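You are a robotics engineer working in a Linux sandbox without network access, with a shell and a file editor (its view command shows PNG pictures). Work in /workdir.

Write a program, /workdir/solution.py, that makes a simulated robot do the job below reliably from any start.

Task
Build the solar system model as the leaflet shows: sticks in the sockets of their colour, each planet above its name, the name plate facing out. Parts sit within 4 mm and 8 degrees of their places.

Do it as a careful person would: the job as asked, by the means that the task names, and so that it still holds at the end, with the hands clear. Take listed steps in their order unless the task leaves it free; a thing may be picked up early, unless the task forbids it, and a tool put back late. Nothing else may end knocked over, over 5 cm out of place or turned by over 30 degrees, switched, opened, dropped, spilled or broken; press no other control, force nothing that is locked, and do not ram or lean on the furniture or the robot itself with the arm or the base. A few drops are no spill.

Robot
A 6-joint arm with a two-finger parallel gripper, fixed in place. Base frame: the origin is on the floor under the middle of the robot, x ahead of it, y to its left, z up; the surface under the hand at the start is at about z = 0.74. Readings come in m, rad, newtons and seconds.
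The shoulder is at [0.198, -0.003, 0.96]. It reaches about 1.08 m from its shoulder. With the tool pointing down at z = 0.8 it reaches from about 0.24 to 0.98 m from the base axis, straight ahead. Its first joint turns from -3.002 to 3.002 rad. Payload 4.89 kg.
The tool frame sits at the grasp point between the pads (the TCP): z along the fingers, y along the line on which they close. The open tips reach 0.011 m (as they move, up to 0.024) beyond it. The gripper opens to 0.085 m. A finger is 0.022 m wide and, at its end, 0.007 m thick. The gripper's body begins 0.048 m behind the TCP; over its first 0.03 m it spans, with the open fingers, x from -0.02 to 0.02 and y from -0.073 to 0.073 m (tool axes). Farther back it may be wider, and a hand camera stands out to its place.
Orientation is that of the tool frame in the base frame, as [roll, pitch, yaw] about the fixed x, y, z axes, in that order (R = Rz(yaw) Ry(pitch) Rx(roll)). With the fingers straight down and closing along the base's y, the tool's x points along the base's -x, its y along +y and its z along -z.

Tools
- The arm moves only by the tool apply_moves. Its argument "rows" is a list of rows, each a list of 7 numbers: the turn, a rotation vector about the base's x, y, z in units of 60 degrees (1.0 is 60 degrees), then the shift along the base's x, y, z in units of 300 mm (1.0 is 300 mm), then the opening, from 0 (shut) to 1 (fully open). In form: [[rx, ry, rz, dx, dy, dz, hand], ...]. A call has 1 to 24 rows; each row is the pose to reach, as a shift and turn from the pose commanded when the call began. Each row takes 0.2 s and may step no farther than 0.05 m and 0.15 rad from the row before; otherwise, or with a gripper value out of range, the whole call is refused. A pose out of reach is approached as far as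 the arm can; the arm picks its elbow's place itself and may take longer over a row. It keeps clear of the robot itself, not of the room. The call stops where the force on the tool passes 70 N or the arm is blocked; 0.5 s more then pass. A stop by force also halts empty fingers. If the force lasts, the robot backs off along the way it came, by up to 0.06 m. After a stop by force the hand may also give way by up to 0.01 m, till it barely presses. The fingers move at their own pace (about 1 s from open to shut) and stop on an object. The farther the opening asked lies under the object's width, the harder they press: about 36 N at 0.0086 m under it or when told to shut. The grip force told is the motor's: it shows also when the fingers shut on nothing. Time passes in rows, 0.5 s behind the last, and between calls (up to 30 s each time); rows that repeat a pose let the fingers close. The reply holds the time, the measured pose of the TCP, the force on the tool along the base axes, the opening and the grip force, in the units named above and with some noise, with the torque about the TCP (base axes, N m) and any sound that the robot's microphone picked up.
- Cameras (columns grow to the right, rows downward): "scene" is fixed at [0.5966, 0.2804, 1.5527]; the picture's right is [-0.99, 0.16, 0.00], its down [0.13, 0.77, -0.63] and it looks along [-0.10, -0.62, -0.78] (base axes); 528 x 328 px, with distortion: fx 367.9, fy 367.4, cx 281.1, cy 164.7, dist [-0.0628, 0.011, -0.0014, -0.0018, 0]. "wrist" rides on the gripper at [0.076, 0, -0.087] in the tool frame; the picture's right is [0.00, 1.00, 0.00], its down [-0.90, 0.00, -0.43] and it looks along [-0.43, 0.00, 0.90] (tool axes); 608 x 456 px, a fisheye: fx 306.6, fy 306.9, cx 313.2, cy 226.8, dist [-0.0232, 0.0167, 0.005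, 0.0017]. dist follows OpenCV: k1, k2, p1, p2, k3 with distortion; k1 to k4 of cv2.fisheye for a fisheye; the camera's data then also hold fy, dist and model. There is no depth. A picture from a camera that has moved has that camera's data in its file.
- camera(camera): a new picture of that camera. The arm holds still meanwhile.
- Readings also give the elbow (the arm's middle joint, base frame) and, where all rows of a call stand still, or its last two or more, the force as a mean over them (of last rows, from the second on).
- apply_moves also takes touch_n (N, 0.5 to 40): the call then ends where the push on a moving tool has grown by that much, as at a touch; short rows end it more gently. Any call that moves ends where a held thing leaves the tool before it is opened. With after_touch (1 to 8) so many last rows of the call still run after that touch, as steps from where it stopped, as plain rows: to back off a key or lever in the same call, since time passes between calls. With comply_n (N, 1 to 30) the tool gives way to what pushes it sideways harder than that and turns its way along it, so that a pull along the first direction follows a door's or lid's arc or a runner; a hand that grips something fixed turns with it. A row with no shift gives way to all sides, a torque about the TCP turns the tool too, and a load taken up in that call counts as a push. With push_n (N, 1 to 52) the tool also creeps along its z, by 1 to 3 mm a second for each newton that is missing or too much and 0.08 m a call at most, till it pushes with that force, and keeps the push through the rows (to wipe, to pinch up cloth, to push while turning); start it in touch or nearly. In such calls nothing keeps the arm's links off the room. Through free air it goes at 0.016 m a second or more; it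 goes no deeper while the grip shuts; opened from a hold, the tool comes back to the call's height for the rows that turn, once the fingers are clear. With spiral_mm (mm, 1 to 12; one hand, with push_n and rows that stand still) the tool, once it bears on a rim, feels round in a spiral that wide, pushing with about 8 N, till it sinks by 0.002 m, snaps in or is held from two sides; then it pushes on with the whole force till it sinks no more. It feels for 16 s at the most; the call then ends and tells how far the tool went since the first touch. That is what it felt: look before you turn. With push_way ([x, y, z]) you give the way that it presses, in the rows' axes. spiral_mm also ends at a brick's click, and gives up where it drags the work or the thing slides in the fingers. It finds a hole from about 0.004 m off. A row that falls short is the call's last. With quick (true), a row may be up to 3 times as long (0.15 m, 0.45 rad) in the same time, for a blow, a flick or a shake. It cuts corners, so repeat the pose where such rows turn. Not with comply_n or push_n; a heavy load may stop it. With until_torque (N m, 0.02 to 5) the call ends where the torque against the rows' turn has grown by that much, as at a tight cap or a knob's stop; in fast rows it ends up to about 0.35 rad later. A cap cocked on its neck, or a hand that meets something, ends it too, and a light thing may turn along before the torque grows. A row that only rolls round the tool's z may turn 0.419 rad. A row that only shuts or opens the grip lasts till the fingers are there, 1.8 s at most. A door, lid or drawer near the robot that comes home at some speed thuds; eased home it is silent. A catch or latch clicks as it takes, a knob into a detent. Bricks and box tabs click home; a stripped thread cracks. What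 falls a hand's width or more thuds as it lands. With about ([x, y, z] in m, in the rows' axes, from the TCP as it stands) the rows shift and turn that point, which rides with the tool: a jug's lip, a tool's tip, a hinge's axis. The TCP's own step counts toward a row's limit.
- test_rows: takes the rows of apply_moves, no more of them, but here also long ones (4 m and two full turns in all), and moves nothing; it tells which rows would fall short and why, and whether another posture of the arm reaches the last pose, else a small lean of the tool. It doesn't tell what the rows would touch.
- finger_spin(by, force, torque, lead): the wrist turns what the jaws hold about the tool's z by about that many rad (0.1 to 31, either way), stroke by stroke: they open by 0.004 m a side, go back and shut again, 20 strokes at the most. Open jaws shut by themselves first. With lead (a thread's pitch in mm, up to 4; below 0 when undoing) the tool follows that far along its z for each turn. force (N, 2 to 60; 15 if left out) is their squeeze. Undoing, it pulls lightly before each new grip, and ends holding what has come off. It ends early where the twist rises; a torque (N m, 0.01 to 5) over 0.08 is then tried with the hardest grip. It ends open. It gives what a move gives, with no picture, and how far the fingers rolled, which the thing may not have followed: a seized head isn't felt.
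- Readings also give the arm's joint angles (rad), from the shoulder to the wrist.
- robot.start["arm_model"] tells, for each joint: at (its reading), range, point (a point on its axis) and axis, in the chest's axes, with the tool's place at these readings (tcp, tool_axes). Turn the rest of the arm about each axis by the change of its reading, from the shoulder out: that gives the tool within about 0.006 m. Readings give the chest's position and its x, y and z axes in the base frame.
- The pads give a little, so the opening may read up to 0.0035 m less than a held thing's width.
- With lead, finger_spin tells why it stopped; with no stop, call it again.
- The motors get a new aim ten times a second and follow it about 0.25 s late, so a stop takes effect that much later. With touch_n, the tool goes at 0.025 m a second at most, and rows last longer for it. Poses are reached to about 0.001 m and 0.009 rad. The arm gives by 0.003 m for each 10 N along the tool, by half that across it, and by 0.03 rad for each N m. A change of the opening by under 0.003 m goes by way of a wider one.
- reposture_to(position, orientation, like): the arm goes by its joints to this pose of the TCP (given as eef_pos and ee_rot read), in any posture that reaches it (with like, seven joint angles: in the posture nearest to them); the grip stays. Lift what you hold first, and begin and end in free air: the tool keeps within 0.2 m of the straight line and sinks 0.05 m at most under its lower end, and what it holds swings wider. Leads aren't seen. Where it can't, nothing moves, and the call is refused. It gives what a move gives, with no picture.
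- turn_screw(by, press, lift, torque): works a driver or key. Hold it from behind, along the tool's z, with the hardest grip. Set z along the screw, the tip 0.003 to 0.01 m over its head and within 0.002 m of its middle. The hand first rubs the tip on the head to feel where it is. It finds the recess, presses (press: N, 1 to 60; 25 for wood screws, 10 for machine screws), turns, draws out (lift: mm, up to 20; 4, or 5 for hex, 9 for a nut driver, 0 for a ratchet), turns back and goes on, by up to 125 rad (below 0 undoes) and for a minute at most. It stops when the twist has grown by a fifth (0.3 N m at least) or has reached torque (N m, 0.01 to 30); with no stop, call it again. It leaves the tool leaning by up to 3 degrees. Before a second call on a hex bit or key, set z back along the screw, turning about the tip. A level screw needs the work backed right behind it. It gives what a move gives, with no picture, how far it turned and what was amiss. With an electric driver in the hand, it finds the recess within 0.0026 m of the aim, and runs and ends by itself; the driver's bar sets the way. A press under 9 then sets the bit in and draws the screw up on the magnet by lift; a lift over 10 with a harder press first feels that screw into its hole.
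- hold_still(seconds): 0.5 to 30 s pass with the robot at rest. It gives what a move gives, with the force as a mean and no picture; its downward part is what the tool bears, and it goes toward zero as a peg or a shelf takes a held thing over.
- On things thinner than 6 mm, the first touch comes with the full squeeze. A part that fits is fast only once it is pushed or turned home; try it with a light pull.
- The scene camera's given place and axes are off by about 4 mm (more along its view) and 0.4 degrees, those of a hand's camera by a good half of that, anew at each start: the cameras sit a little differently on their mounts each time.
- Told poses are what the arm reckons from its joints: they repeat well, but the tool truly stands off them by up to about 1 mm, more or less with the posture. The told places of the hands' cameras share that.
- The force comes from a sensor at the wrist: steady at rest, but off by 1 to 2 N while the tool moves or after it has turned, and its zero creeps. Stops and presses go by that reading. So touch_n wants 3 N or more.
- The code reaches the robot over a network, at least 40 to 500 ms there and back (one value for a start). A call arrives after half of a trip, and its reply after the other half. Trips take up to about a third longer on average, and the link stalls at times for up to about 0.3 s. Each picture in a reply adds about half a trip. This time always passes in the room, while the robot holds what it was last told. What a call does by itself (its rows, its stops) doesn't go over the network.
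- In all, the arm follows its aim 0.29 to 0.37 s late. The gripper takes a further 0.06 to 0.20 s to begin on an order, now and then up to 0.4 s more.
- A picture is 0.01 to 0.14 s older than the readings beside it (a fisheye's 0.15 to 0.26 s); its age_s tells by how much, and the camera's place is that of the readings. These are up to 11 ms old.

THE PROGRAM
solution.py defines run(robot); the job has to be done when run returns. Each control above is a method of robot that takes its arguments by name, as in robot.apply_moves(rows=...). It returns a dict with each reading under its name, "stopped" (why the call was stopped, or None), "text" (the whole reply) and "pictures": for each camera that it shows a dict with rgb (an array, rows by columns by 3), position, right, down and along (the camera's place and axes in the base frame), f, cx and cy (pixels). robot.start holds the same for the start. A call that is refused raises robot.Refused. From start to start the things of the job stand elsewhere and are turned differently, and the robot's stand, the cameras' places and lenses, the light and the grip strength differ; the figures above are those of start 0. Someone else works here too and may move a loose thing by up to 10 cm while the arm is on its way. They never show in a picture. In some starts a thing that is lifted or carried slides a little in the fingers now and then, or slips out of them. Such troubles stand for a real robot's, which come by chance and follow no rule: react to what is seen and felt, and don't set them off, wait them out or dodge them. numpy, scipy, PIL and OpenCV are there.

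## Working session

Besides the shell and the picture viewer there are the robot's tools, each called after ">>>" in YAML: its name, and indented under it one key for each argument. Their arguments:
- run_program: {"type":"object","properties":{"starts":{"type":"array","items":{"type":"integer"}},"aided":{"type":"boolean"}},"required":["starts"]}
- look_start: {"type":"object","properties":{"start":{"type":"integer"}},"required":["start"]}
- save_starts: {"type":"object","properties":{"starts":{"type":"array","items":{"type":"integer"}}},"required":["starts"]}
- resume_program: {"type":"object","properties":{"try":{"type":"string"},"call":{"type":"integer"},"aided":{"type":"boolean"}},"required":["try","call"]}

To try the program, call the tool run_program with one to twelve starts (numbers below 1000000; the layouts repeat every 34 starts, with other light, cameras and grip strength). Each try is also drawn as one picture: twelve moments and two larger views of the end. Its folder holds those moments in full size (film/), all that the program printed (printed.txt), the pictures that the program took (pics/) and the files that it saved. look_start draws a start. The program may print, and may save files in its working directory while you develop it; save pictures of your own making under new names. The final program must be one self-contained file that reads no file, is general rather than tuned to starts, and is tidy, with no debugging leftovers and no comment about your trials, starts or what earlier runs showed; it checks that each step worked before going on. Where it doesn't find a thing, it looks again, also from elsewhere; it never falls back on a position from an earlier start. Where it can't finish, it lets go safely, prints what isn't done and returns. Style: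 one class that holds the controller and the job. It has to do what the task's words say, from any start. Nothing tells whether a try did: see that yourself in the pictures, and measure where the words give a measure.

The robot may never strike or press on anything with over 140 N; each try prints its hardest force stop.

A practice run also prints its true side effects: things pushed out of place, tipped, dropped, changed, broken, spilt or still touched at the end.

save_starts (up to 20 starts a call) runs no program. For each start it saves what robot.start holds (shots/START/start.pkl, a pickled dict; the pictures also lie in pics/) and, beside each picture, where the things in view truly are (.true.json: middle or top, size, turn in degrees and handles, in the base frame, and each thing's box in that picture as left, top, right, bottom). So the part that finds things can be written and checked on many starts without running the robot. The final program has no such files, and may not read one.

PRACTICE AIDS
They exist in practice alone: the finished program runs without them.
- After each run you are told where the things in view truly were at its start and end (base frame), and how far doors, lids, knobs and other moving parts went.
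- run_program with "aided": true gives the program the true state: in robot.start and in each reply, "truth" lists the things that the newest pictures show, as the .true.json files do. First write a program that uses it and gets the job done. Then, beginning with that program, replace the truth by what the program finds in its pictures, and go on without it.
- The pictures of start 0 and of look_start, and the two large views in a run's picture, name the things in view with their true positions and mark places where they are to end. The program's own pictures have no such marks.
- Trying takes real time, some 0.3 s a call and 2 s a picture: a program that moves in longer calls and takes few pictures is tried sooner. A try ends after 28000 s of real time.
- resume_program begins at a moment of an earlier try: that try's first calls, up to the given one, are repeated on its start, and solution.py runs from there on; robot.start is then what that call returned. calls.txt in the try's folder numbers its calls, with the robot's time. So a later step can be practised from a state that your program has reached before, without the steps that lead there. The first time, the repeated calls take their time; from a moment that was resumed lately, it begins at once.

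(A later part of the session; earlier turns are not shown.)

View /workdir/runs/026_start188/film.png

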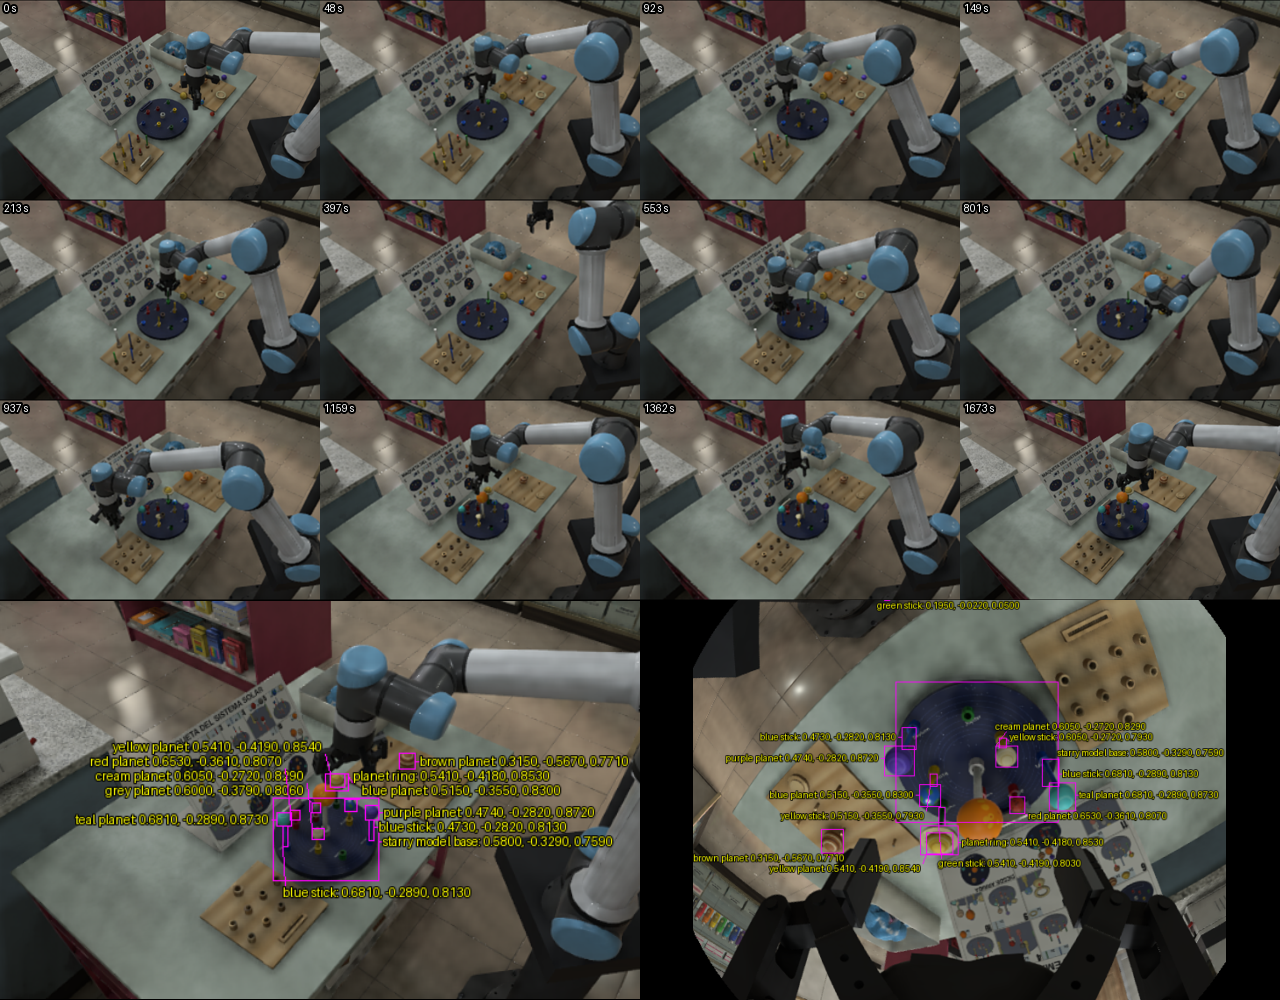

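```bash
cd /workdir && ls && wc -l src/*.py && cat src/70_hand.py
```

```text
__pycache__
cal0.npy
cands.pkl
cases.pkl
core.py
core_023.py
core_024.py
core_pre.py
dev.py
devlib.py
devsol.py
e1.py
e2.py
ed.py
fallback_025.py
fin.py
final_test.py
geo.py
holes.pkl
lg.sh
mk.sh
natsol.py
pics
pl.sh
runs
shots
slim.py
sm.sh
solution.py
src
src_pre
start0
t1.py
t10.py
t11.py
t12.py
t13.py
t14.py
t15.py
t16.py
t17.py
t18.py
t19.py
t2.py
t20.py
t21.py
t22.py
t23.py
t24.py
t25.py
t26.py
t27.py
t28.py
t29.py
t3.py
t30.py
t31.py
t32.py
t33.py
t34.py
t35.py
t36.py
t37.py
t38.py
t4.py
t5.py
t6.py
t7.py
t8.py
t9.py
v
vw.py
    88 src/00_head.py
   107 src/10_geom.py
   129 src/20_world.py
   234 src/30_motion.py
   225 src/40_vision.py
   166 src/50_survey.py
   184 src/60_parts.py
   113 src/62_axis.py
   122 src/65_study.py
   485 src/70_hand.py
   171 src/90_job.py
  2024 total

    # ------------------------------------------------------------------ taking hold

    @staticmethod
    def grip_spots(part, axes):
        """Points to have between the pads: rows of (point, how far the tips may pass it, if it is near the top)."""
        along, _, axis = axes.T
        if part.kind == "stick":
            downs = [0.015] + [0.009, 0.003, *np.arange(0.023, part.half + 0.004, 0.008)] * int(abs(axis[2]) < 0.9)
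            deepest = min(0.018, 2 * part.half - 0.04)
            return [(part.centre + (part.half - down) * axis, deepest, 0.005 < down < 0.02) for down in downs]
        if part.kind == "plate":
            others = [(part.centre + shift * along, 0.005, False) for shift in (0, 0.022, -0.022)]
            return [(part.centre + (part.half - 0.007) * axis, 0.012, True)] + others
        widest = part.centre - COLLAR_DROP * axis * (part.name == "Saturn")
        return [(widest, 0.018 if part.kind == "ball" else 0.006, True)]

    def gripping_boxes(self, width, gap):
        """The room that the hand takes while it shuts from this gap to this width."""
        return np.vstack([self.hand_boxes(width), self.hand_boxes(gap)[:8]])

    def grip_sides(self, part, axes):
        """The directions along which the pads meet a part squarely, each with the part's width that way."""
        def both_ways(direction, width):
            direction = self.unit(direction * [1, 1, abs(direction[2]) > 0.12])
            return [(direction, width), (-direction, width)] if abs(direction[2]) < 0.5 else []

        if part.kind == "plate":
            return [side for direction, width in zip(axes.T, PLATE) for side in both_ways(direction, width)]
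        width = 2 * (COLLAR_RADIUS if part.name == "Saturn" else part.radius)
        level = [self.spin(np.arctan2(axes[1, 2], axes[0, 2]) + np.radians(angle))[:, 1] for angle in range(0, 360, 15)]
        sides = [(direction, width) for direction in level if self.rolls(part) or abs(axes[:, 2] @ direction) < 0.15]
        return sides + (both_ways(axes[:, 2], 2 * part.half) if part.kind == "stick" and part.half < 0.037 else [])

    @staticmethod
    def rolls(part):
        """Whether a part is round enough to roll any way."""
        return part.kind == "ball" and part.name != "Saturn"

    def ends_of_grip(self, part, tool, inner, tips, near_top):
        """What can be done with a part whose axes in the hand are these: rows of (cost, upward, direct).

        Upward is the direction in the hand that will point up, and direct means straight to the part's place.
        Tips are the corners of a finger tip, from the part's centre. Only a grip near the top can stand a part up."""
        def lean(upward):
            pitch = np.arctan2(-upward[0], -upward[2])
            return abs(pitch) if PITCHES[0] - 0.03 < pitch < PITCHES[-1] + 0.03 and abs(upward[1]) < 0.3 else np.inf

        _, flat, axis = inner.T
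        if part.kind != "ball" or part.axes[2, 2] > 0.999:
            ends = [(lean(axis), axis, True), (4 + lean(axis), axis, False)] if near_top else []
            if part.kind == "stick":
                flat = self.unit(np.cross(axis, [0, 1, 0]) if abs(axis[1]) < 0.3 else tool[2] * [1, 0, 1])
            if part.kind in ("stick", "plate"):
                ends += [(9 + 3 * lean(side) - 100 * min((tips @ side).min() + 0.003, 0), side, False)
                         for side in (flat, -flat)]
            return [end for end in ends if end[0] < np.inf]
        pitches = np.linspace(PITCHES[0], PITCHES[-1], 96)
        upwards = np.column_stack([-np.sin(pitches), 0 * pitches, -np.cos(pitches)])
        tilts = np.arccos(np.clip(upwards @ axis, -1, 1))
        upright = tilts < 0.6 * np.arcsin(FLAT_RADIUS / part.radius)
        on_cup = ~upright & self.rolls(part)
        hole_hidden, tips_too_low = tilts < 1.3, (upwards @ tips.T).min(1) < 0.0012 - part.radius
        costs = np.where(upright, 8 * tilts, 3 + 4 * tilts) + 0.5 * np.abs(pitches)
        costs += np.where(on_cup, 10 * hole_hidden, 99 * tips_too_low)
        return [(costs.min(), upwards[costs.argmin()], False)]

    def grips(self, part):
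        """The ways to take hold of a part, as options."""
        options = []
        for axes in [part.axes] + [part.axes * [1, -1, -1]] * (part.kind in ("stick", "ring")):
            for across, width in self.grip_sides(part, axes):
                boxes = {gap: self.gripping_boxes(width, gap) for gap in (width + 0.012, width + 0.006)}
                for position, tool, held, cost in self.grips_across(part, axes, across, width):
                    options += [Bag(position=position, axes=tool, gap=gap, boxes=boxes[gap], held=held,
                                    cost=cost + 0.7 * rank) for rank, gap in enumerate(boxes)]
        return options

    def grips_across(self, part, axes, across, width):
        """The grips whose pads shut along one direction: rows of (position, axes, how the part is held, cost)."""
        heading, sag = np.arctan2(-across[0], across[1]), abs(across[2]) * (width / 2 + 0.012)
        roll = self.swing(self.spin(heading)[:, 1], across)
        for number, (spot, deepest, near_top) in enumerate(self.grip_spots(part, axes)):
            spot = spot - across * ((spot - part.centre) @ across)
            extra = 0.5 * (width > 0.06) + bool(number) * (0.3 + 10 * np.linalg.norm(spot - part.centre))
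            for pitch in PITCHES if near_top else PITCHES[::2]:
                tool = roll @ self.downward(heading, pitch)
                for aside, depth, penalty in self.pad_spots(part, spot - sag * UP, deepest, pitch):
                    position = spot - tool @ [aside, 0, self.finger_reach(width) - depth]
                    tips = (spot - part.centre) @ tool + [(edge - aside, 0, depth) for edge in (-PAD_HALF, PAD_HALF)]
                    for cost, upward, direct in self.ends_of_grip(part, tool, tool.T @ axes, tips, near_top):
                        held = Bag(part=part, centre=(part.centre - position) @ tool, axes=tool.T @ axes, width=width,
                                   spot=(spot - position) @ tool, upward=upward, direct=direct)
                        yield position, tool, held, cost + (abs(pitch) + penalty + extra)

    def pad_spots(self, part, spot, deepest, pitch):
        """Where on the pads a point can be taken with the tips above ground: rows of (aside, from the tip, cost)."""
        height, slope = spot[2] - self.ground(spot) - 0.0012, abs(np.sin(pitch)) + 1e-9
        from_edge = PAD_HALF if part.kind == "ball" else np.clip(height / (2 * slope), 0, PAD_HALF)
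        aside = np.sign(pitch) * (PAD_HALF - from_edge)
        most = min(deepest, (height - from_edge * slope) / np.cos(pitch))
        if most > 0.005:
            return [(aside, most, 0.0), (aside, 0.004, 0.8)] + [(aside, (most + 0.004) / 2, 0.3)] * int(most > 0.01)
        return [(aside, most, 0.0)] if most > (0.0035 if part.kind == "ball" else 0.0003) else []

    def clears_ground(self, option):
        return self.headroom(option.position, option.axes, option.boxes) > 0.001

    def usable_grips(self, part, grips):
        """The grips, best first, that clear the table and let the hand get to the part's place too."""
        spheres = self.obstacles(part.name)
        for grip in filter(self.clears_ground, self.ranked(grips, spheres)):
            if not grip.held.direct or any(self.ranked(self.seat_options(grip.held), spheres)):
                yield grip

    def strokes(self, part, spheres):
        """Pushes on the end of a lying stick that bring it more into the open: rows of (gain, end, axis, stroke)."""
        if part.kind != "stick" or abs(part.axes[2, 2]) > 0.3:
            return []
        around = spheres[spheres[:, 2] + spheres[:, 3] > part.centre[2]]

        def room(a, b):
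            return (np.linalg.norm(np.linspace(a, b, 12)[:, None, :2] - around[:, :2], axis=2) - around[:, 3]).min(1)

        strokes = []
        for axis in (part.axes[:, 2], -part.axes[:, 2]):
            end, far = part.centre - part.half * axis, part.centre + part.half * axis
            along, before = self.unit(axis * [1, 1, 0]), room(end, far)
            for angle, length in product((-0.6, -0.3, 0, 0.3, 0.6), (0.025, 0.04, 0.06)):
                stroke = length * self.spin(angle) @ along
                new_far = end + along * (stroke @ along + np.sqrt(4 * part.half ** 2 - (length * np.sin(angle)) ** 2))
                after = room(end + stroke, new_far)
                free = min(after.min(), room(far, new_far).min()) > min(before.min(), part.radius) - 0.003
                if free and self.inside("table", np.array([end + stroke, new_far])).min() > 0.03:
                    strokes.append((min(after.max(), 0.05) - before.max(), end, along, stroke))
        return [stroke for stroke in strokes if stroke[0] > 0.008]

    def nudge(self, part):
        """Pushes a lying stick into the open with the shut fingers. Tells whether there was a way to."""
        spheres, boxes, options = self.obstacles(part.name), self.hand_boxes(0), []
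        for gain, end, along, stroke in self.strokes(part, spheres):
            for quarter, share in product(range(4), (-1, -0.5, 0, 0.5, 1)):
                axes = self.downward(np.arctan2(along[1], along[0]) + quarter * np.pi / 2)
                deep, wide = (0.0075, PAD_HALF) if quarter % 2 else (PAD_HALF, 0.0075)
                position = end - (deep + 0.005) * along + share * (wide - 0.001) * np.cross(UP, along)
                position[2] = max(self.ground(end) + 0.002, end[2] - part.radius) + self.finger_reach(0)
                if all(self.clearance(spot, axes, boxes, spheres) > 0.001 and self.headroom(spot, axes, boxes) > 0.001
                       for spot in np.linspace(position, position + stroke, 7)):
                    cost = abs(share) - 200 * gain
                    options.append(Bag(position=position, axes=axes, gap=0, boxes=boxes, cost=cost, stroke=stroke))
        option = self.go_over(self.ranked(options, spheres, ample=0.003), 0.03)
        if option is None:
            return False
        self.note("nudge", part.name, option.position, option.stroke, option.room)
        if self.slide(option.position, step=0.004, rest=1, touch_n=4):
            self.slide(option.position + option.stroke, step=0.003, touch_n=4)
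            part.centre = part.centre + 0.7 * (self.position - option.position)
            self.slide(self.position - 0.003 * self.unit(option.stroke))
        self.slide(self.position + 0.03 * UP, step=0.008)
        return True

    def overhangs(self, other, part):
        """Whether the other part would be lifted along with this one."""
        upper, lower = self.part_spheres(other)[:, None], self.part_spheres(part)
        apart = np.linalg.norm(upper[..., :2] - lower[:, :2], axis=2) - upper[..., 3] - lower[:, 3]
        return other.kind != "stick" and ((apart < -0.003) & (upper[..., 2] > lower[:, 2] + lower[:, 3])).any()

    def hindered(self, part):
        """The options that other parts rule out, if they leave no room at a part's place or none to take it."""
        grips = self.grips(part)
        direct = {tuple(np.round([*grip.held.centre, *grip.held.axes[:, 2]], 3)): grip
                  for grip in grips if grip.held.direct}
        places = [self.altered(option, cost=grip.cost)
                  for grip in direct.values() for option in self.seat_options(grip.held)]
        if places and not any(self.ranked(places, self.obstacles(part.name))):
            return places
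        if any(self.usable_grips(part, grips)):
            return []
        return [grip for grip in grips if not grip.held.direct and self.clears_ground(grip)]

    def blockers(self, part):
        """The fewest parts that have to go before this one can be put in its place, the last in the leaflet first."""
        others = [other for other in self.parts if other is not part and other.centre is not None]
        spheres = [self.part_spheres(other) for other in others]
        options = self.ranked(self.hindered(part), self.obstacles(*(other.name for other in self.parts)))
        choices = [(option.cost, [other for other, own in zip(others, spheres) if self.room(option, own) < 0.002])
                   for option in islice(options, 0, 1500, 3)]

        def with_load(blocking):
            names = {other.name for other in blocking}
            for other in self.parts:
                if other.done and self.support(other) and self.support(other).name in names:
                    names.add(other.name)
            return [other for other in reversed(self.parts) if other.name in names]

        blocking = min(choices, key=lambda choice: choice[0] + 5 * len(with_load(choice[1])), default=(0, []))[1]
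        return with_load(blocking + [other for other in others if self.overhangs(other, part)])

    def level_axes(self):
        """The tool's axes with its lean taken out."""
        return self.swing(self.axes[:, 2], -UP) @ self.axes

    def measure_below(self, part):
        """Measures the part under the open hand. Gives it as it lies now, or None if it is not where it was."""
        view, turn = self.look(), (0.01, 0.01, 0.03)
        alone = self.fit_part(part, [view], (0.003, 0.003, 0.0002), turn, 0.006)
        self.note("  hover", alone.centre, alone.centre - part.centre, alone.axes[:, 2], alone.share, alone.contrast)
        if not part.views:
            return alone if self.is_seen(alone) and np.linalg.norm(alone.centre - part.centre) < 0.004 else None
        joint = self.fit_part(part, part.views + [view] * 2, (0.002,) * 3, turn, 0.002)
        here = self.fit_part(joint, [view], (0.0003,) * 3, reach=0.001)
        self.note("  joint", joint.centre - part.centre, joint.share, here.share, here.contrast)
        agreed = self.is_seen(alone) and np.linalg.norm(alone.centre - joint.centre) < 0.0012
        seen = self.is_seen(here) or self.is_glimpsed(here) and joint.share > 0.6
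        return joint if agreed or seen and here.share > alone.share - 0.2 else None

    def reach_down(self, position, axes, to_ground):
        """Lowers the open hand to a grip; for a thin part, until it feels the ground. Tells whether it got there."""
< truncated lines 304-315 >
..., self.grips(part)), rise)
        if grip is None:
            return False
        self.note("grip", part.name, grip.position, self.lean_and_heading(grip.position, grip.axes), "room", grip.room, "gap", grip.gap, "direct", grip.held.direct, grip.held.upward)
        fitted = self.measure_below(part)
        if fitted is None:
            return False
        change = fitted.axes @ part.axes.T
        spot = grip.position + grip.axes @ grip.held.spot
        position = grip.position + fitted.centre + change @ (spot - part.centre) - spot
        axes = self.spin(self.turn_vector(change)[2]) @ grip.axes
        inner = axes.T @ change @ grip.axes @ grip.held.axes
        part.centre, part.axes = fitted.centre, fitted.axes
        if self.reach_down(position, axes, spot[2] - self.ground(spot) < 0.007):
            self.set_opening(0)
            self.note("  shut", self.reading["finger_gap"], self.reading["wrist_force"])
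            if max(grip.held.width - 0.004, 0.002) < self.reading["finger_gap"] < grip.held.width + 0.002:
                centre = (part.centre - self.position) @ self.axes
                self.held = self.squared(self.altered(grip.held, centre=centre, axes=inner))
            else:
                self.set_opening(grip.gap)
        part.views, part.kept = [], False
        self.slide(self.position + 0.025 * UP, step=0.008)
        return self.still_holding()

    def squared(self, held):
        """How a part sits once the pads have centred it and turned it flat against them."""
        if held.part.kind != "ball":
            lever, axis = (held.centre - held.spot) @ held.axes, held.axes[:, 2]
            if held.part.kind == "plate" or abs(axis[1]) > 0.7:
                axis = held.axes[:, np.abs(held.axes[1]).argmax()]
            held.axes = self.swing(axis, self.unit(axis * ([0, 1, 0] if abs(axis[1]) > 0.7 else [1, 0, 1]))) @ held.axes
            held.centre = held.spot + held.axes @ lever
        held.centre[1] = 0.0
        return held

    def is_held(self, part):
        return self.held is not None and self.held.part.name == part.name

    def in_hand(self):
        """The held part, with its pose brought up to date."""
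        part = self.held.part
        part.centre, part.axes = self.position + self.axes @ self.held.centre, self.axes @ self.held.axes
        return part

    def still_holding(self):
        if self.held is not None and self.reading["finger_gap"] < max(self.held.width - 0.006, 0.0015):
            self.note("lost", self.in_hand().name, self.position)
            self.lose()
        return self.held is not None

    def lose(self):
        """Notes that the held part has left the hand. A big ball's height will not tell whether it landed upright."""
        part = self.in_hand()
        part.centre[2] = self.ground(part.centre) + part.radius
        part.doubted = part.radius - part.half < 0.001
        self.held = None

    def measure_held(self, view):
        """Measures how the held part sits in the fingers now; it may have slid down. Tells whether it was seen."""
        part, held = self.in_hand(), self.held
        pivot, turn = self.position + self.axes @ held.spot, (0.008, 0.015, 0.005)
        lower, frame = self.altered(part, centre=part.centre - 0.014 * UP), self.level_axes()
        firm = self.fit_part(part, [view], (0.0006, 0.0006, 0.0015), turn, frame=frame, pivot=pivot)
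        slid = self.fit_part(lower, [view], (0.0006, 0.0006, 0.008), turn, frame=frame, pivot=pivot)
        fitted = slid if slid.share + slid.contrast > firm.share + firm.contrast + 0.12 else firm
        self.note("  held", (fitted.centre - part.centre) @ self.axes, self.turn_vector(fitted.axes @ part.axes.T) @ self.axes, fitted.share, fitted.contrast, "|", firm.share + firm.contrast, slid.share + slid.contrast)
        if fitted.share + max(fitted.contrast, 0) < 0.55:
            return False
        held.centre, held.axes = (fitted.centre - self.position) @ self.axes, self.axes.T @ fitted.axes
        return True

    # ------------------------------------------------------------------ putting down

    def support(self, part):
        """The part that this one rests on in the model; None for the base."""
        kind = dict(ball="stick", ring="ball").get(part.kind)
        return next((other for other in self.parts if other.kind == kind and other.seat == part.seat), None)

    def seat(self, part):
        """Where a part belongs, and how far it sinks from where it may first touch."""
        base, under = self.things["base"], self.support(part)
        if part.kind == "stick":
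            return self.place_in(base, self.socket_spot(part.seat, SOCKET_FLOOR_Z + part.half)), RIM_Z - SOCKET_FLOOR_Z
        if part.kind == "plate":
            return self.place_in(base, [0, SLOT_Y, SOCKET_FLOOR_Z + part.half]), SLOT_Z - SOCKET_FLOOR_Z
        if part.kind == "ring":
            return self.seat(under)[0], 0.012
        depth = BALLS[part.name][2]
        return self.seat(under)[0] + (under.half + part.half - depth) * UP, depth

    def aim(self, part):
        """A part's place, allowing for how its support stands."""
        centre, under = self.seat(part)[0], self.support(part)
        if under is None:
            return centre
        lean = (under.kind == "stick") * under.half * (under.axes[:, 2] - UP)
        return centre + under.centre - self.seat(under)[0] + lean

    def carrying_pose(self, held, centre, axes):
        """The tool's pose nearest to these axes that has the held part upright at this place."""
        if held.part.kind == "plate":
            axes = self.spin(self.things["base"][2]) @ held.axes.T
        else:
            axes = self.swing(axes @ held.axes[:, 2], UP) @ axes
        return centre - axes @ held.centre, axes

    def seat_options(self, held):
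        centre = self.seat(held.part)[0]
        boxes = self.gripping_boxes(held.width, held.width + 0.008)
        headings = [0] if held.part.kind == "plate" else np.radians(np.arange(0, 360, 15))
        pitch = np.arctan2(-held.axes[0, 2], -held.axes[2, 2])
        poses = [self.carrying_pose(held, centre, self.downward(heading, pitch)) for heading in headings]
        return [Bag(position=position, axes=axes, gap=0, boxes=boxes, cost=0) for position, axes in poses]

    def measure_support(self, part, view):
        """Measures the base and what the part is to rest on. Tells whether they are where they were."""
        fit = self.fit([view], lambda x, eye: self.thing_outline("base", x, eye), self.things["base"],
                       [0.002, 0.002, 0.01, 0.0001], 0.003, self.part_spheres(self.in_hand()))
        self.note("  base", fit.values - self.things["base"], fit.share)
        under = self.support(part)
        if fit.share > 0.5 and (under is None or self.apart(fit.values, self.things["base"]) > 0.001):
            self.move_thing("base", fit.values)
        if under is None:
            return fit.share > 0.5
        fitted = self.fit_seated(under, [view])
        self.note("  support", fitted.centre - under.centre, fitted.axes[:, 2], fitted.share, fitted.contrast)
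        if self.is_seen(fitted):
            under.centre, under.axes = fitted.centre, fitted.axes
        return self.is_seen(fitted)

    def fit_seated(self, part, views):
        """Fits a part that sits in the model, where a stick may lean a little in its socket."""
        if part.kind == "stick":
            foot = part.centre - part.half * part.axes[:, 2]
            return self.fit_part(part, views, (0.0007, 0.0007, 0.0002), (0.012, 0.012, 0.001), pivot=foot)
        return self.fit_part(part, views, (0.002, 0.002, 0.0005), (0.03,) * 3)

    def press_home(self, position, axes, entry):
        """Lowers the held part into its place, trying beside it where it meets a rim. Tells whether it went in."""
        for aim in position + OFFERS @ self.level_axes()[:, :2].T:
            self.slide(np.append(aim[:2], self.position[2]), axes, step=0.005, rest=1)
            if self.position[2] > aim[2] + entry + 0.008:
                self.slide(aim + (entry + 0.003) * UP, axes, step=0.005, touch_n=5)
            self.note("  over", self.position - position - entry * UP, self.turn_vector(self.axes @ axes.T))
            self.slide(aim - 0.004 * UP, axes, step=0.002, touch_n=4)
            self.note("  touch", self.position - position, self.reading["wrist_force"])
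            before, left = np.inf, self.position[2] - position[2]
            while self.still_holding() and 0.0015 < left < before - 0.0015:
                self.follow([(self.position, self.axes)], rest=6, push_n=8, push_way=[0, 0, -1])
                self.note("  push", self.position - position, self.reading["wrist_force"])
                before, left = left, self.position[2] - position[2]
            if not self.still_holding():
                return False
            if left < 0.45 * entry:
                self.slide(self.position + 0.0005 * UP)
                return True
            self.slide(self.position + max(0.005, entry + 0.003 - left) * UP, axes, step=0.005)
        return False

    def let_go(self):
        """Opens the hand a little and lifts it off the part."""
        part, width = self.in_hand(), self.held.width
        self.held = None
        self.set_opening(width + 0.008)
        top = self.part_spheres(part)[:, 2:].sum(1).max()
        self.slide(np.append(self.position[:2], max(top + 0.05, self.position[2] + 0.02)), step=0.012, rest=2)

    def insert(self, part):
        """Puts the held part in its place and lets go. Tells whether that was done."""
        entry = self.seat(part)[1]
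        sight = dict(stick=0.018 + 0.5 * part.half + part.radius, ball=part.radius, ring=0.01, plate=0)[part.kind]
        rise = entry + 0.022 + sight
        for _ in range(2):
            option = self.go_over(self.ranked(self.seat_options(self.held), self.obstacles()), rise)
            if option is None or not self.still_holding():
                return False
            self.note("seat", part.name, option.position, self.lean_and_heading(option.position, option.axes), "room", option.room)
            view = self.look()
            if not self.measure_held(view):
                return False
            position, axes = self.carrying_pose(self.held, self.aim(part) + rise * UP, self.axes)
            if position[2] > self.position[2] + 0.004 and self.slide(position, axes, step=0.01, rest=2):
                view = self.look()
            if self.measure_support(part, view):
                position, axes = self.carrying_pose(self.held, self.aim(part), self.axes)
                if self.press_home(position, axes, entry):
                    self.let_go()
                    return True
                self.slide(position + rise * UP, axes, step=0.01)
            else:
                self.look_again()
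            if not self.still_holding():
                return False
        return False

    def free_spots(self, height):
        """Places so high over the bare table with room all round, near the hand and within reach, each with a cost."""
        places = self.plane(self.things["table"], 30, 0.02, TABLE_Z + height).reshape(-1, 3)
        places = places[self.inside("table", places) > 0.08]
        spheres = self.obstacles(*self.things)
        room = (np.linalg.norm(places[:, None, :2] - spheres[:, :2], axis=2) - spheres[:, 3]).min(1, initial=1.0)
        for name in self.things.keys() - {"table"}:
            room = np.minimum(room, -self.inside(name, places) + 0.025 * (name in ("rack", "tray")))
        reach = np.linalg.norm(places[:, :2] - self.arm.hub[:2], axis=1)
        cost = (30 * np.maximum(0.09 - room, 0) + 10 * np.maximum(np.abs(reach - 0.58) - 0.17, 0) + 100 * (room < 0.05)
                + 1.5 * np.linalg.norm(places[:, :2] - self.position[:2], axis=1))
        spots = []
        for _ in range(5):
            spots.append((places[cost.argmin()], cost.min()))
            cost[np.linalg.norm(places - spots[-1][0], axis=1) < 0.06] = np.inf
        return spots

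    def leaves_handy(self, option):
        """Whether the held part, if let go at this pose, can be taken again nearly as well as in the open."""
        held = self.held
        part = self.altered(held.part, centre=option.position + option.axes @ held.centre, axes=option.axes @ held.axes)
        if part.kind == "ball":
            part.axes = self.settled(part, part.axes[:, 2])
        grips = self.grips(part)
        least = min((grip.cost for grip in grips), default=0)
        return any(self.usable_grips(part, [grip for grip in grips if grip.cost < least + 0.6]))

    def free_cups(self):
        """The held ball's places on the empty cups of the rack, each with a cost."""
        ball, spheres = self.held.part, self.obstacles(*self.things)
        centres = self.on_cups(ball)
        rooms = (np.linalg.norm(centres[:, None] - spheres[:, :3], axis=2) - spheres[:, 3]).min(1, initial=1.0)
        return [(centre, 20 * max(0.09 - room, 0) + 1000 * (centre[2] - CUP_Z - ball.radius))
                for centre, room in zip(centres, rooms) if room > ball.radius + 0.012]

    def set_down(self, use_cups):
        """Stands the held part on a free place, turned as its grip intends; a ball that would roll goes on a cup."""
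        held, options = self.held, []
        tool = self.downward(0, np.arctan2(-held.upward[0], -held.upward[2]))
        tool = self.swing(tool @ held.upward, UP) @ tool
        boxes = self.gripping_boxes(held.width, held.width + 0.008)
        unsteady = self.rolls(held.part) and self.settled(held.part, tool @ held.axes[:, 2])[2, 2] < 0.999
        cups = self.free_cups() if use_cups and unsteady else []
        for centre, cost in cups or self.free_spots(self.height_of(held.part, tool @ held.axes)):
            for heading in np.radians(np.arange(0, 360, 20)):
                axes = self.spin(heading) @ tool
                options.append(Bag(position=centre - axes @ held.centre, axes=axes, gap=0, boxes=boxes, cost=cost))
        options = list(islice(self.ranked(options, self.obstacles(), 0.001 if cups else 0.005, 0.03), 60))
        option = self.go_over(filter(self.leaves_handy, options), 0.02) or self.held and self.go_over(options, 0.02)
        if option is None:
            return False
        self.note("set down", held.part.name, bool(cups), option.position, self.lean_and_heading(option.position, option.axes), option.room, tool @ held.axes[:, 2])
        lowest = option.position - min(0.006, self.headroom(option.position, option.axes, boxes) - 0.001) * UP
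        self.slide(lowest + 0.01 * UP, step=0.004, touch_n=4)
        untouched = self.slide(lowest, step=0.001, touch_n=3)
        self.note("  down", self.position - option.position, self.reading["wrist_force"], untouched)
        if not self.still_holding() or cups and untouched:
            return False
        self.let_go()
        return True
```

```bash
cd /workdir && cat src/90_job.py src/30_motion.py
```

```text
    # ------------------------------------------------------------------ the job

    def move_thing(self, name, pose):
        """Notes a thing's new pose, and that the parts which it carries went with it."""
        old, self.things[name] = self.things[name], pose
        for part in self.parts:
            if part.done if name == "base" else part.kept and (part.kind == "ring") == (name == "tray"):
                part.centre = self.place_in(pose, (part.centre - [old[0], old[1], old[3]]) @ self.spin(old[2]))
                part.axes = self.spin(pose[2] - old[2]) @ part.axes

    def follow_thing(self, name, views):
        """Looks for a thing near where it was, and notes its new pose if it has moved."""
        old = self.things[name]
        if self.find_thing(name, views, old, 0.15, old[2] + np.radians(np.arange(-40, 41, 4))):
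            new, self.things[name] = self.things[name], old
            if self.apart(new, old) > 0.002:
                self.move_thing(name, new)

    def look_again(self):
        """Goes over the table again and notes what has been moved. Gives the pictures."""
        views = self.overview()
        for name in ("base", "rack", "tray"):
            self.follow_thing(name, views)
        for part in self.parts:
            if part.kind == "ball" and not part.done and not self.is_held(part):
                if part.centre is None or not self.is_seen(self.fit_part(part, views, (0.002, 0.002, 0.001))):
                    self.find_part(part, views, self.things["tray"] if part.centre is None else part.centre)
        return views

    def look_around(self, spot):
        """Pictures of a spot from three sides, from just above everything."""
        return [self.look() for heading in self.bearing(spot) + np.radians([-120, 0, 120])
                if self.travel(np.append(spot[:2], 0.97), self.downward(heading))]

    def find_again(self, part):
        """Looks for a part that is not where it was thought to be, near there first."""
        last = self.things["base"] if part.centre is None else part.centre
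        views = self.look_around(last) + self.look_again()
        if part.kept and self.is_seen(self.fit_part(part, views, (0.002, 0.002, 0.0005), (0.03,) * 3)):
            return True
        part.kept = False
        if self.find_part(part, views, last, 0.2, 0.4) or self.find_part(part, views, last):
            return True
        part.centre, part.not_at = None, []
        return False

    def is_in_place(self, part, views):
        """Whether a part is seen to sit in its place, in these views or else in new ones from other sides."""
        heading = self.heading
        seated = self.altered(part, centre=self.seat(part)[0], axes=self.spin(self.things["base"][2]), done=True)
        for side in (None, 90, -90, 180):
            if side is not None:
                views = [self.look_at(seated, heading + np.radians([side, side - 30, side + 30]), 0.2, 0.65)]
            if any(views):
                fitted = self.fit_seated(seated, views)
                self.note("check", part.name, fitted.centre - seated.centre, fitted.axes[:, 2], fitted.share, fitted.contrast)
                off = np.linalg.norm(fitted.centre - seated.centre)
                if self.is_seen(fitted) and off < 0.004 and fitted.axes[2, 2] > np.cos(0.12):
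                    part.centre, part.axes = fitted.centre, fitted.axes
                    return True
        return False

    def install(self, part):
        """Brings one part to its place, turning it upright on the table first where it needs that."""
        known, failures = part.centre is not None, 0
        for _ in range(24):
            if part.done or failures > 8 or not self.is_ready(part) or self.reading["clock"] > TIME_LIMIT:
                break
            if not known and not self.find_again(part):
                failures += 2
            elif not (part.kept and part.kind != "plate" or self.study(part)):
                known, failures = False, failures + 1
            elif not (self.clear_way(part) and self.pick(part)):
                known, failures = not part.kept and failures % 2 < 1, failures + 1
            elif self.held.direct and self.is_ready(part) and self.insert(part):
                part.done = known = self.is_in_place(part, [self.look()])
                failures += 1
            elif self.still_holding():
                failures += 1 if self.held.direct else 0.5
                part.doubted = self.held.direct and not part.doubted
                known = self.put_aside()
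            else:
                over_place = np.linalg.norm((part.centre - self.seat(part)[0])[:2]) < 0.008
                part.done = known = over_place and self.is_in_place(part, [])

    def clear_way(self, part):
        """Pushes a lying stick into the open, or stands other parts aside. Tells whether the part is still seen."""
        for _ in range(3):
            if any(self.usable_grips(part, self.grips(part))) or not self.nudge(part):
                break
            if not self.study(part):
                return False
        blockers = self.blockers(part)
        for other in blockers:
            self.note("clear away", other.name)
            if not (other.done or other.kept or self.study(other)):
                other.centre = None
                continue
            if not self.pick(other):
                return False
            other.done = False
            if not self.put_aside():
                self.find_again(other)
        return not blockers or self.study(part)

    def put_aside(self):
        """Frees the hand by standing the held part on the table. Tells whether it was put down rather than lost."""
        for use_cups in (True, False, False):
            if self.still_holding() and self.set_down(use_cups):
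                return True
            if not self.still_holding():
                return False
            self.rise()
        raise RuntimeError(f"there is no way to put down the {self.held.part.name}")

    def rise(self):
        self.slide(np.append(self.position[:2], max(self.position[2], OVERVIEW_Z)), step=0.03)

    def inspect(self):
        """Looks the model over from four sides and notes which parts sit in their places."""
        centre, views = self.place_in(self.things["base"], [0, 0, 0.95]), []
        for heading in self.bearing(centre) + np.radians([-135, -45, 45, 135]):
            axes = self.downward(heading, 0.15)
            if self.travel(centre - 0.1 * self.spin(heading)[:, 0], axes):
                views.append(self.look())
        self.follow_thing("base", views or [self.view_from_above(centre)])
        for part in reversed(self.parts):
            hidden = part.kind == "stick" and any(other.done and self.support(other) is part for other in self.parts)
            if self.is_ready(part) and not hidden:
                part.done = self.is_in_place(part, views)

    def is_ready(self, part):
        """Whether what the part is to rest on is in place."""
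        return self.support(part) is None or self.support(part).done

    def next_part(self, given_up):
        """The first part of the leaflet that is still missing and has its place ready."""
        missing = (part for part in self.parts if not part.done and part.name not in given_up)
        return next(filter(self.is_ready, missing), None)

    def assemble(self):
        views = self.survey() or self.survey()
        if views is None:
            raise RuntimeError("the kit was not found on the table")
        self.parts = self.list_parts()
        for part in self.parts:
            if part.centre is None:
                self.find_part(part, views, self.things["tray"])
        for _ in range(3):
            given_up = set()
            while part := self.next_part(given_up):
                self.install(part)
                if self.is_ready(part) and not part.done:
                    given_up.add(part.name)
            self.inspect()
            if all(part.done for part in self.parts):
                return

    def build(self):
        """Does the job, leaves the hand empty and high, and tells what is not done."""
        for step in (self.assemble, self.put_aside, self.rise):
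            try:
                step()
            except (RuntimeError, self.robot.Refused) as trouble:
                print(f"Stopped: {trouble}")
        missing = [part.name for part in self.parts if not part.done] if self.parts else ["the whole model"]
        print("Not done: " + ", ".join(missing) if missing else "The model is complete.")

    def note(self, *what):
        pass
    # ------------------------------------------------------------------ the arm

    @property
    def position(self):
        return np.array(self.reading["eef_pos"], float)

    @property
    def axes(self):
        return Rotation.from_euler("xyz", self.reading["ee_rot"]).as_matrix()

    @property
    def heading(self):
        return self.lean_and_heading(self.position, self.axes)[1]

    @staticmethod
    def arm_lengths(start):
        model = start["arm_model"]
        points, tcp = np.array(model["point"]), np.array(model["tcp"])
        across, tool = np.array(model["axis"][1]), np.array(model["axis"][6])

        def span(a, b):
            return np.linalg.norm(np.cross(a - b, across))

        hand = (tcp - points[5]) @ tool
        return Bag(hub=points[0] + start["chest position"], upper=span(points[3], points[1]),
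                   fore=span(points[4], points[3]), wrist=span(tcp - hand * tool, points[4]), hand=hand,
                   offset=(tcp - hand * tool - points[0]) @ across, limits=np.array(model["range"])[[0, 1, 3, 4, 5, 6]])

    def posture(self, position, axes):
        """The elbow-up joint angles for a pose and spheres along the wrist and forearm; None if out of reach."""
        arm, tool = self.arm, axes[:, 2]
        wrist = position - arm.hand * tool - arm.hub
        radius = np.hypot(*wrist[:2])
        if radius < arm.offset + 0.01:
            return None
        swivel = np.arctan2(wrist[1], wrist[0]) - np.arcsin(arm.offset / radius)
        out, across, _ = self.spin(swivel).T
        link = self.unit(np.cross(tool, across))
        knuckle = wrist - arm.wrist * link
        reach, rise = knuckle @ out, knuckle[2]
        bend = (reach ** 2 + rise ** 2 - arm.upper ** 2 - arm.fore ** 2) / (2 * arm.upper * arm.fore)
        if abs(bend) >= 1:
            return None
        elbow = np.arccos(bend)
        shoulder = np.arctan2(reach, rise) - np.arctan2(arm.fore * np.sin(elbow), arm.upper + arm.fore * bend)
        joints = np.array([swivel, shoulder, elbow, shoulder + elbow + np.arctan2(link[2], link @ out),
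                           np.arccos(tool @ across), np.arctan2(np.cross(axes[:, 0], link) @ tool, -link @ axes[:, 0])])
        if (joints < arm.limits[:, 0] + 0.08).any() or (joints > arm.limits[:, 1] - 0.08).any():
            return None
        forearm_end = knuckle - arm.offset * across
        elbow_spot = arm.upper * (np.sin(shoulder) * out + np.cos(shoulder) * UP)
        spots = [wrist, wrist - 0.03 * tool, knuckle, knuckle - 0.03 * link, knuckle - arm.offset / 2 * across,
                 forearm_end - 0.02 * across, *np.linspace(forearm_end, elbow_spot, 7)]
        return Bag(joints=joints, heading=swivel - joints[5], links=arm.hub + spots)

    @staticmethod
    def link_clearance(posture, spheres):
        tall = spheres[spheres[:, 2] > posture.links[:, 2].min() - 0.15]
        distance = np.linalg.norm(posture.links[:, None] - tall[:, :3], axis=2) - tall[:, 3]
        return min(distance.min(initial=1.0), posture.links[:, 2].min() - DISC_Z) - 0.055

    def lean_and_heading(self, position, axes):
        """An orientation as a lean from straight down and a heading that counts the wrist's winding."""
        lean = self.swing(-UP, axes[:, 2])
        forward = -lean.T @ axes[:, 0]
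        heading = np.arctan2(forward[1], forward[0])
        posture = self.posture(position, axes)
        joints = self.reading["joint angles"]
        wound = posture.heading if posture else joints[0] - joints[6]
        return self.turn_vector(lean), wound + self.wrap(heading - wound)

    def crossing(self, start, goal, step):
        """Poses from one pose to another, straight where that keeps away from the robot's stand."""
        (lean0, heading0), (lean1, heading1) = self.lean_and_heading(*start), self.lean_and_heading(*goal)
        angle = np.linalg.norm(lean1 - lean0) + abs(heading1 - heading0)
        count = int(max(np.linalg.norm(goal[0] - start[0]) / step, angle / 0.135)) + 1
        hub = self.arm.hub[:2]
        least = min(0.36, np.linalg.norm(start[0][:2] - hub), np.linalg.norm(goal[0][:2] - hub))
        poses = []
        for t in np.arange(1, count + 1) / count:
            position = start[0] + t * (goal[0] - start[0])
            position[:2] = hub + (position[:2] - hub) * max(1, least / np.linalg.norm(position[:2] - hub))
            axes = self.turn(lean0 + t * (lean1 - lean0)) @ self.downward(heading0 + t * (heading1 - heading0))
            poses.append((position, axes))
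        return poses

    def between(self, start, goal, step, angle=0.14):
        """Poses straight from one pose to another, so far apart at most."""
        shift, change = goal[0] - start[0], self.turn_vector(goal[1] @ start[1].T)
        count = int(max(np.linalg.norm(shift) / step, np.linalg.norm(change) / angle)) + 1
        return [(start[0] + t * shift, self.turn(t * change) @ start[1]) for t in np.arange(1, count + 1) / count]

    def is_clear(self, pose, boxes, spheres, margin):
        """Whether the hand and the arm keep well away from everything at a pose."""
        if self.clearance(*pose, boxes, spheres) < margin or self.headroom(*pose, boxes) < margin + 0.015:
            return False
        posture = self.posture(*pose)
        return posture is None or self.link_clearance(posture, spheres) > 0.01

    def route(self, start, goal, boxes, step, margin, climb):
        """The poses up, across and down that keep clear; None if the arm cannot follow.

        The way across stays as low as it can, rising and falling by climb at most with each step."""
        ends, spheres = [start[0][2], goal[0][2]], self.obstacles()
        raised = [(np.append(position[:2], max(ends)), axes) for position, axes in (start, goal)]
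        poses = [start] + self.crossing(*raised, step)
        numbers, needs = np.arange(len(poses)), np.full(len(poses), min(ends))
        needs[[0, -1]] = ends
        while needs.max() < 1.25:
            heights = (needs - climb * np.maximum(np.abs(numbers[:, None] - numbers) - 1, 0)).max(1)
            poses = [(np.append(position[:2], height), axes) for (position, axes), height in zip(poses, heights)]
            tight = [k for k in numbers[1:] if not self.is_clear(poses[k], boxes, spheres, margin)]
            if not tight:
                rise = self.between(start, poses[0], step) if heights[0] > ends[0] + 0.002 else []
                sink = self.between(poses[-1], goal, step) if heights[-1] > ends[1] else []
                return (rise, poses[1:], sink) if all(self.posture(*pose) for pose in rise + poses[1:]) else None
            needs[tight] = heights[tight] + 0.015
        return None

    def rows(self, poses, origin):
        """The poses as rows for the robot; a turn goes on growing past half a circle."""
        rows, last = [], np.zeros(3)
        for position, axes in poses:
            turn = self.turn_vector(axes @ origin[1].T)
            last = min(turn, turn - 2 * np.pi * self.unit(turn), key=lambda way: np.linalg.norm(way - last))
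            rows.append([*last / np.radians(60), *(position - origin[0]) / 0.3, self.opening / FULL_GAP])
        return np.array(rows).tolist()

    def reachable(self, poses):
        """Asks the robot whether it can follow these poses from where it stands."""
        picked = [poses[k] for k in np.linspace(0, len(poses) - 1, min(24, len(poses))).round().astype(int)]
        try:
            return "fall short" not in self.robot.test_rows(rows=self.rows(picked, (self.position, self.axes)))["text"]
        except self.robot.Refused:
            return False

    def follow(self, poses, rest=0, **options):
        """Moves through the poses, then rests for so many rows. Tells whether it got through."""
        origin = (self.position, self.axes)
        poses = [pose for ends in zip([origin, *poses], poses) for pose in self.between(*ends, 0.046)]
        poses += poses[-1:] * rest
        for first in range(0, len(poses), 24):
            batch = poses[first:first + 24]
            self.reading = self.robot.apply_moves(rows=self.rows(batch, origin), **options)
            if self.reading["stopped"] or "out of reach" in self.reading["text"]:
                return False
            origin = batch[-1]
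        return True

    def slide(self, position, axes=None, step=0.02, rest=0, **options):
        """A short straight move."""
        goal = (position, self.axes if axes is None else axes)
        return self.follow(self.between((self.position, self.axes), goal, step, 0.1), rest, **options)

    def set_opening(self, gap):
        self.opening = float(np.clip(gap, 0, FULL_GAP))
        self.follow([(self.position, self.axes)])

    def carried_boxes(self, held):
        """The hand with what it holds."""
        if held is None:
            return self.hand_boxes(self.opening)
        spheres = self.part_spheres(self.altered(held.part, centre=held.centre, axes=held.axes))
        spheres = spheres[np.linspace(0, len(spheres) - 1, min(len(spheres), 16)).round().astype(int)]
        return np.vstack([self.hand_boxes(held.width), spheres[:, [0, 1, 2, 0, 1, 2, 3]]])

    def plan(self, goal, gap):
        """The legs of a way to a pose. An empty hand goes across level where it can; a part is carried slowly and low.

        From far out, the way may first lead straight in toward the robot."""
        start, boxes, legs = (self.position, self.axes), self.carried_boxes(self.held), None
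        if self.held is None:
            boxes = np.vstack([boxes, self.hand_boxes(gap)[:8]])
            legs = self.route(start, goal, boxes, 0.04, 0.02, 0)
        legs = legs or self.route(start, goal, boxes, 0.025, 0.025, 0.03)
        outward = (start[0] - self.arm.hub) * [1, 1, 0]
        if legs is None and np.linalg.norm(outward) > 0.7:
            nearer = start[0] - outward + 0.6 * self.unit(outward)
            inward = self.route(start, (nearer, start[1]), boxes, 0.025, 0.02, 0.03)
            onward = inward and self.route(inward[1][-1], goal, boxes, 0.025, 0.025, 0.03)
            legs = onward and (inward[0], inward[1] + onward[0] + onward[1], onward[2])
        return legs

    def travel(self, position, axes, gap=FULL_GAP, onward=0.0):
        """Goes to a pose over all that is in the way, if the arm can also go on down from there by so much.

        An empty hand opens to the gap on the way."""
        legs = self.posture(position, axes) and self.plan((position, axes), gap)
        if legs is None or not self.reachable([*legs[0], *legs[1], *legs[2], (position - onward * UP, axes)]):
            return False
        rise, across, sink = legs
        if self.held is None and gap != self.opening:
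            if rise and not self.follow(rise):
                return False
            rise, across, self.opening = [], across + across[-1:] * (5 - len(across)), gap
        return self.follow(rise + across + sink, rest=2)

    def room(self, option, spheres):
        """How much room the hand and arm have at an option's pose and on the way straight up from it."""
        position, axes = option.position, option.axes
        posture = self.posture(position, axes)
        if posture is None or self.inside("table", position + axes @ CAMERA) < -0.18:
            return -1.0
        room = self.link_clearance(posture, spheres)
        for rise in (0, 0.015, 0.035, 0.06, 0.09, 0.12):
            if room > 0:
                room = min(room, self.clearance(position + rise * UP, axes, option.boxes, spheres))
        return room

    def ranked(self, options, spheres, least=0.001, ample=0.012):
        """The options (Bags of position, axes, gap, boxes and cost) that have room, the best first."""
        heading = self.heading
        queue = [(option.cost, number, False, option) for number, option in enumerate(options)]
        heapq.heapify(queue)
        while queue:
            cost, number, rated, option = heapq.heappop(queue)
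            if rated:
                yield option
                continue
            option.room = self.room(option, spheres)
            if option.room > least:
                cost += 3 * max(0.0, 1 - option.room / ample) ** 2
                cost += 0.08 * abs(self.lean_and_heading(option.position, option.axes)[1] - heading)
                heapq.heappush(queue, (cost, number, True, option))

    def go_over(self, options, rise):
        """Goes to so high over the first of the options that the arm can reach, and gives that option."""
        holding = self.held is not None
        for _, option in zip(range(20), options):
            if self.travel(option.position + rise * UP, option.axes, option.gap, rise):
                return option
            if holding and not self.still_holding():
                break
        return None
```

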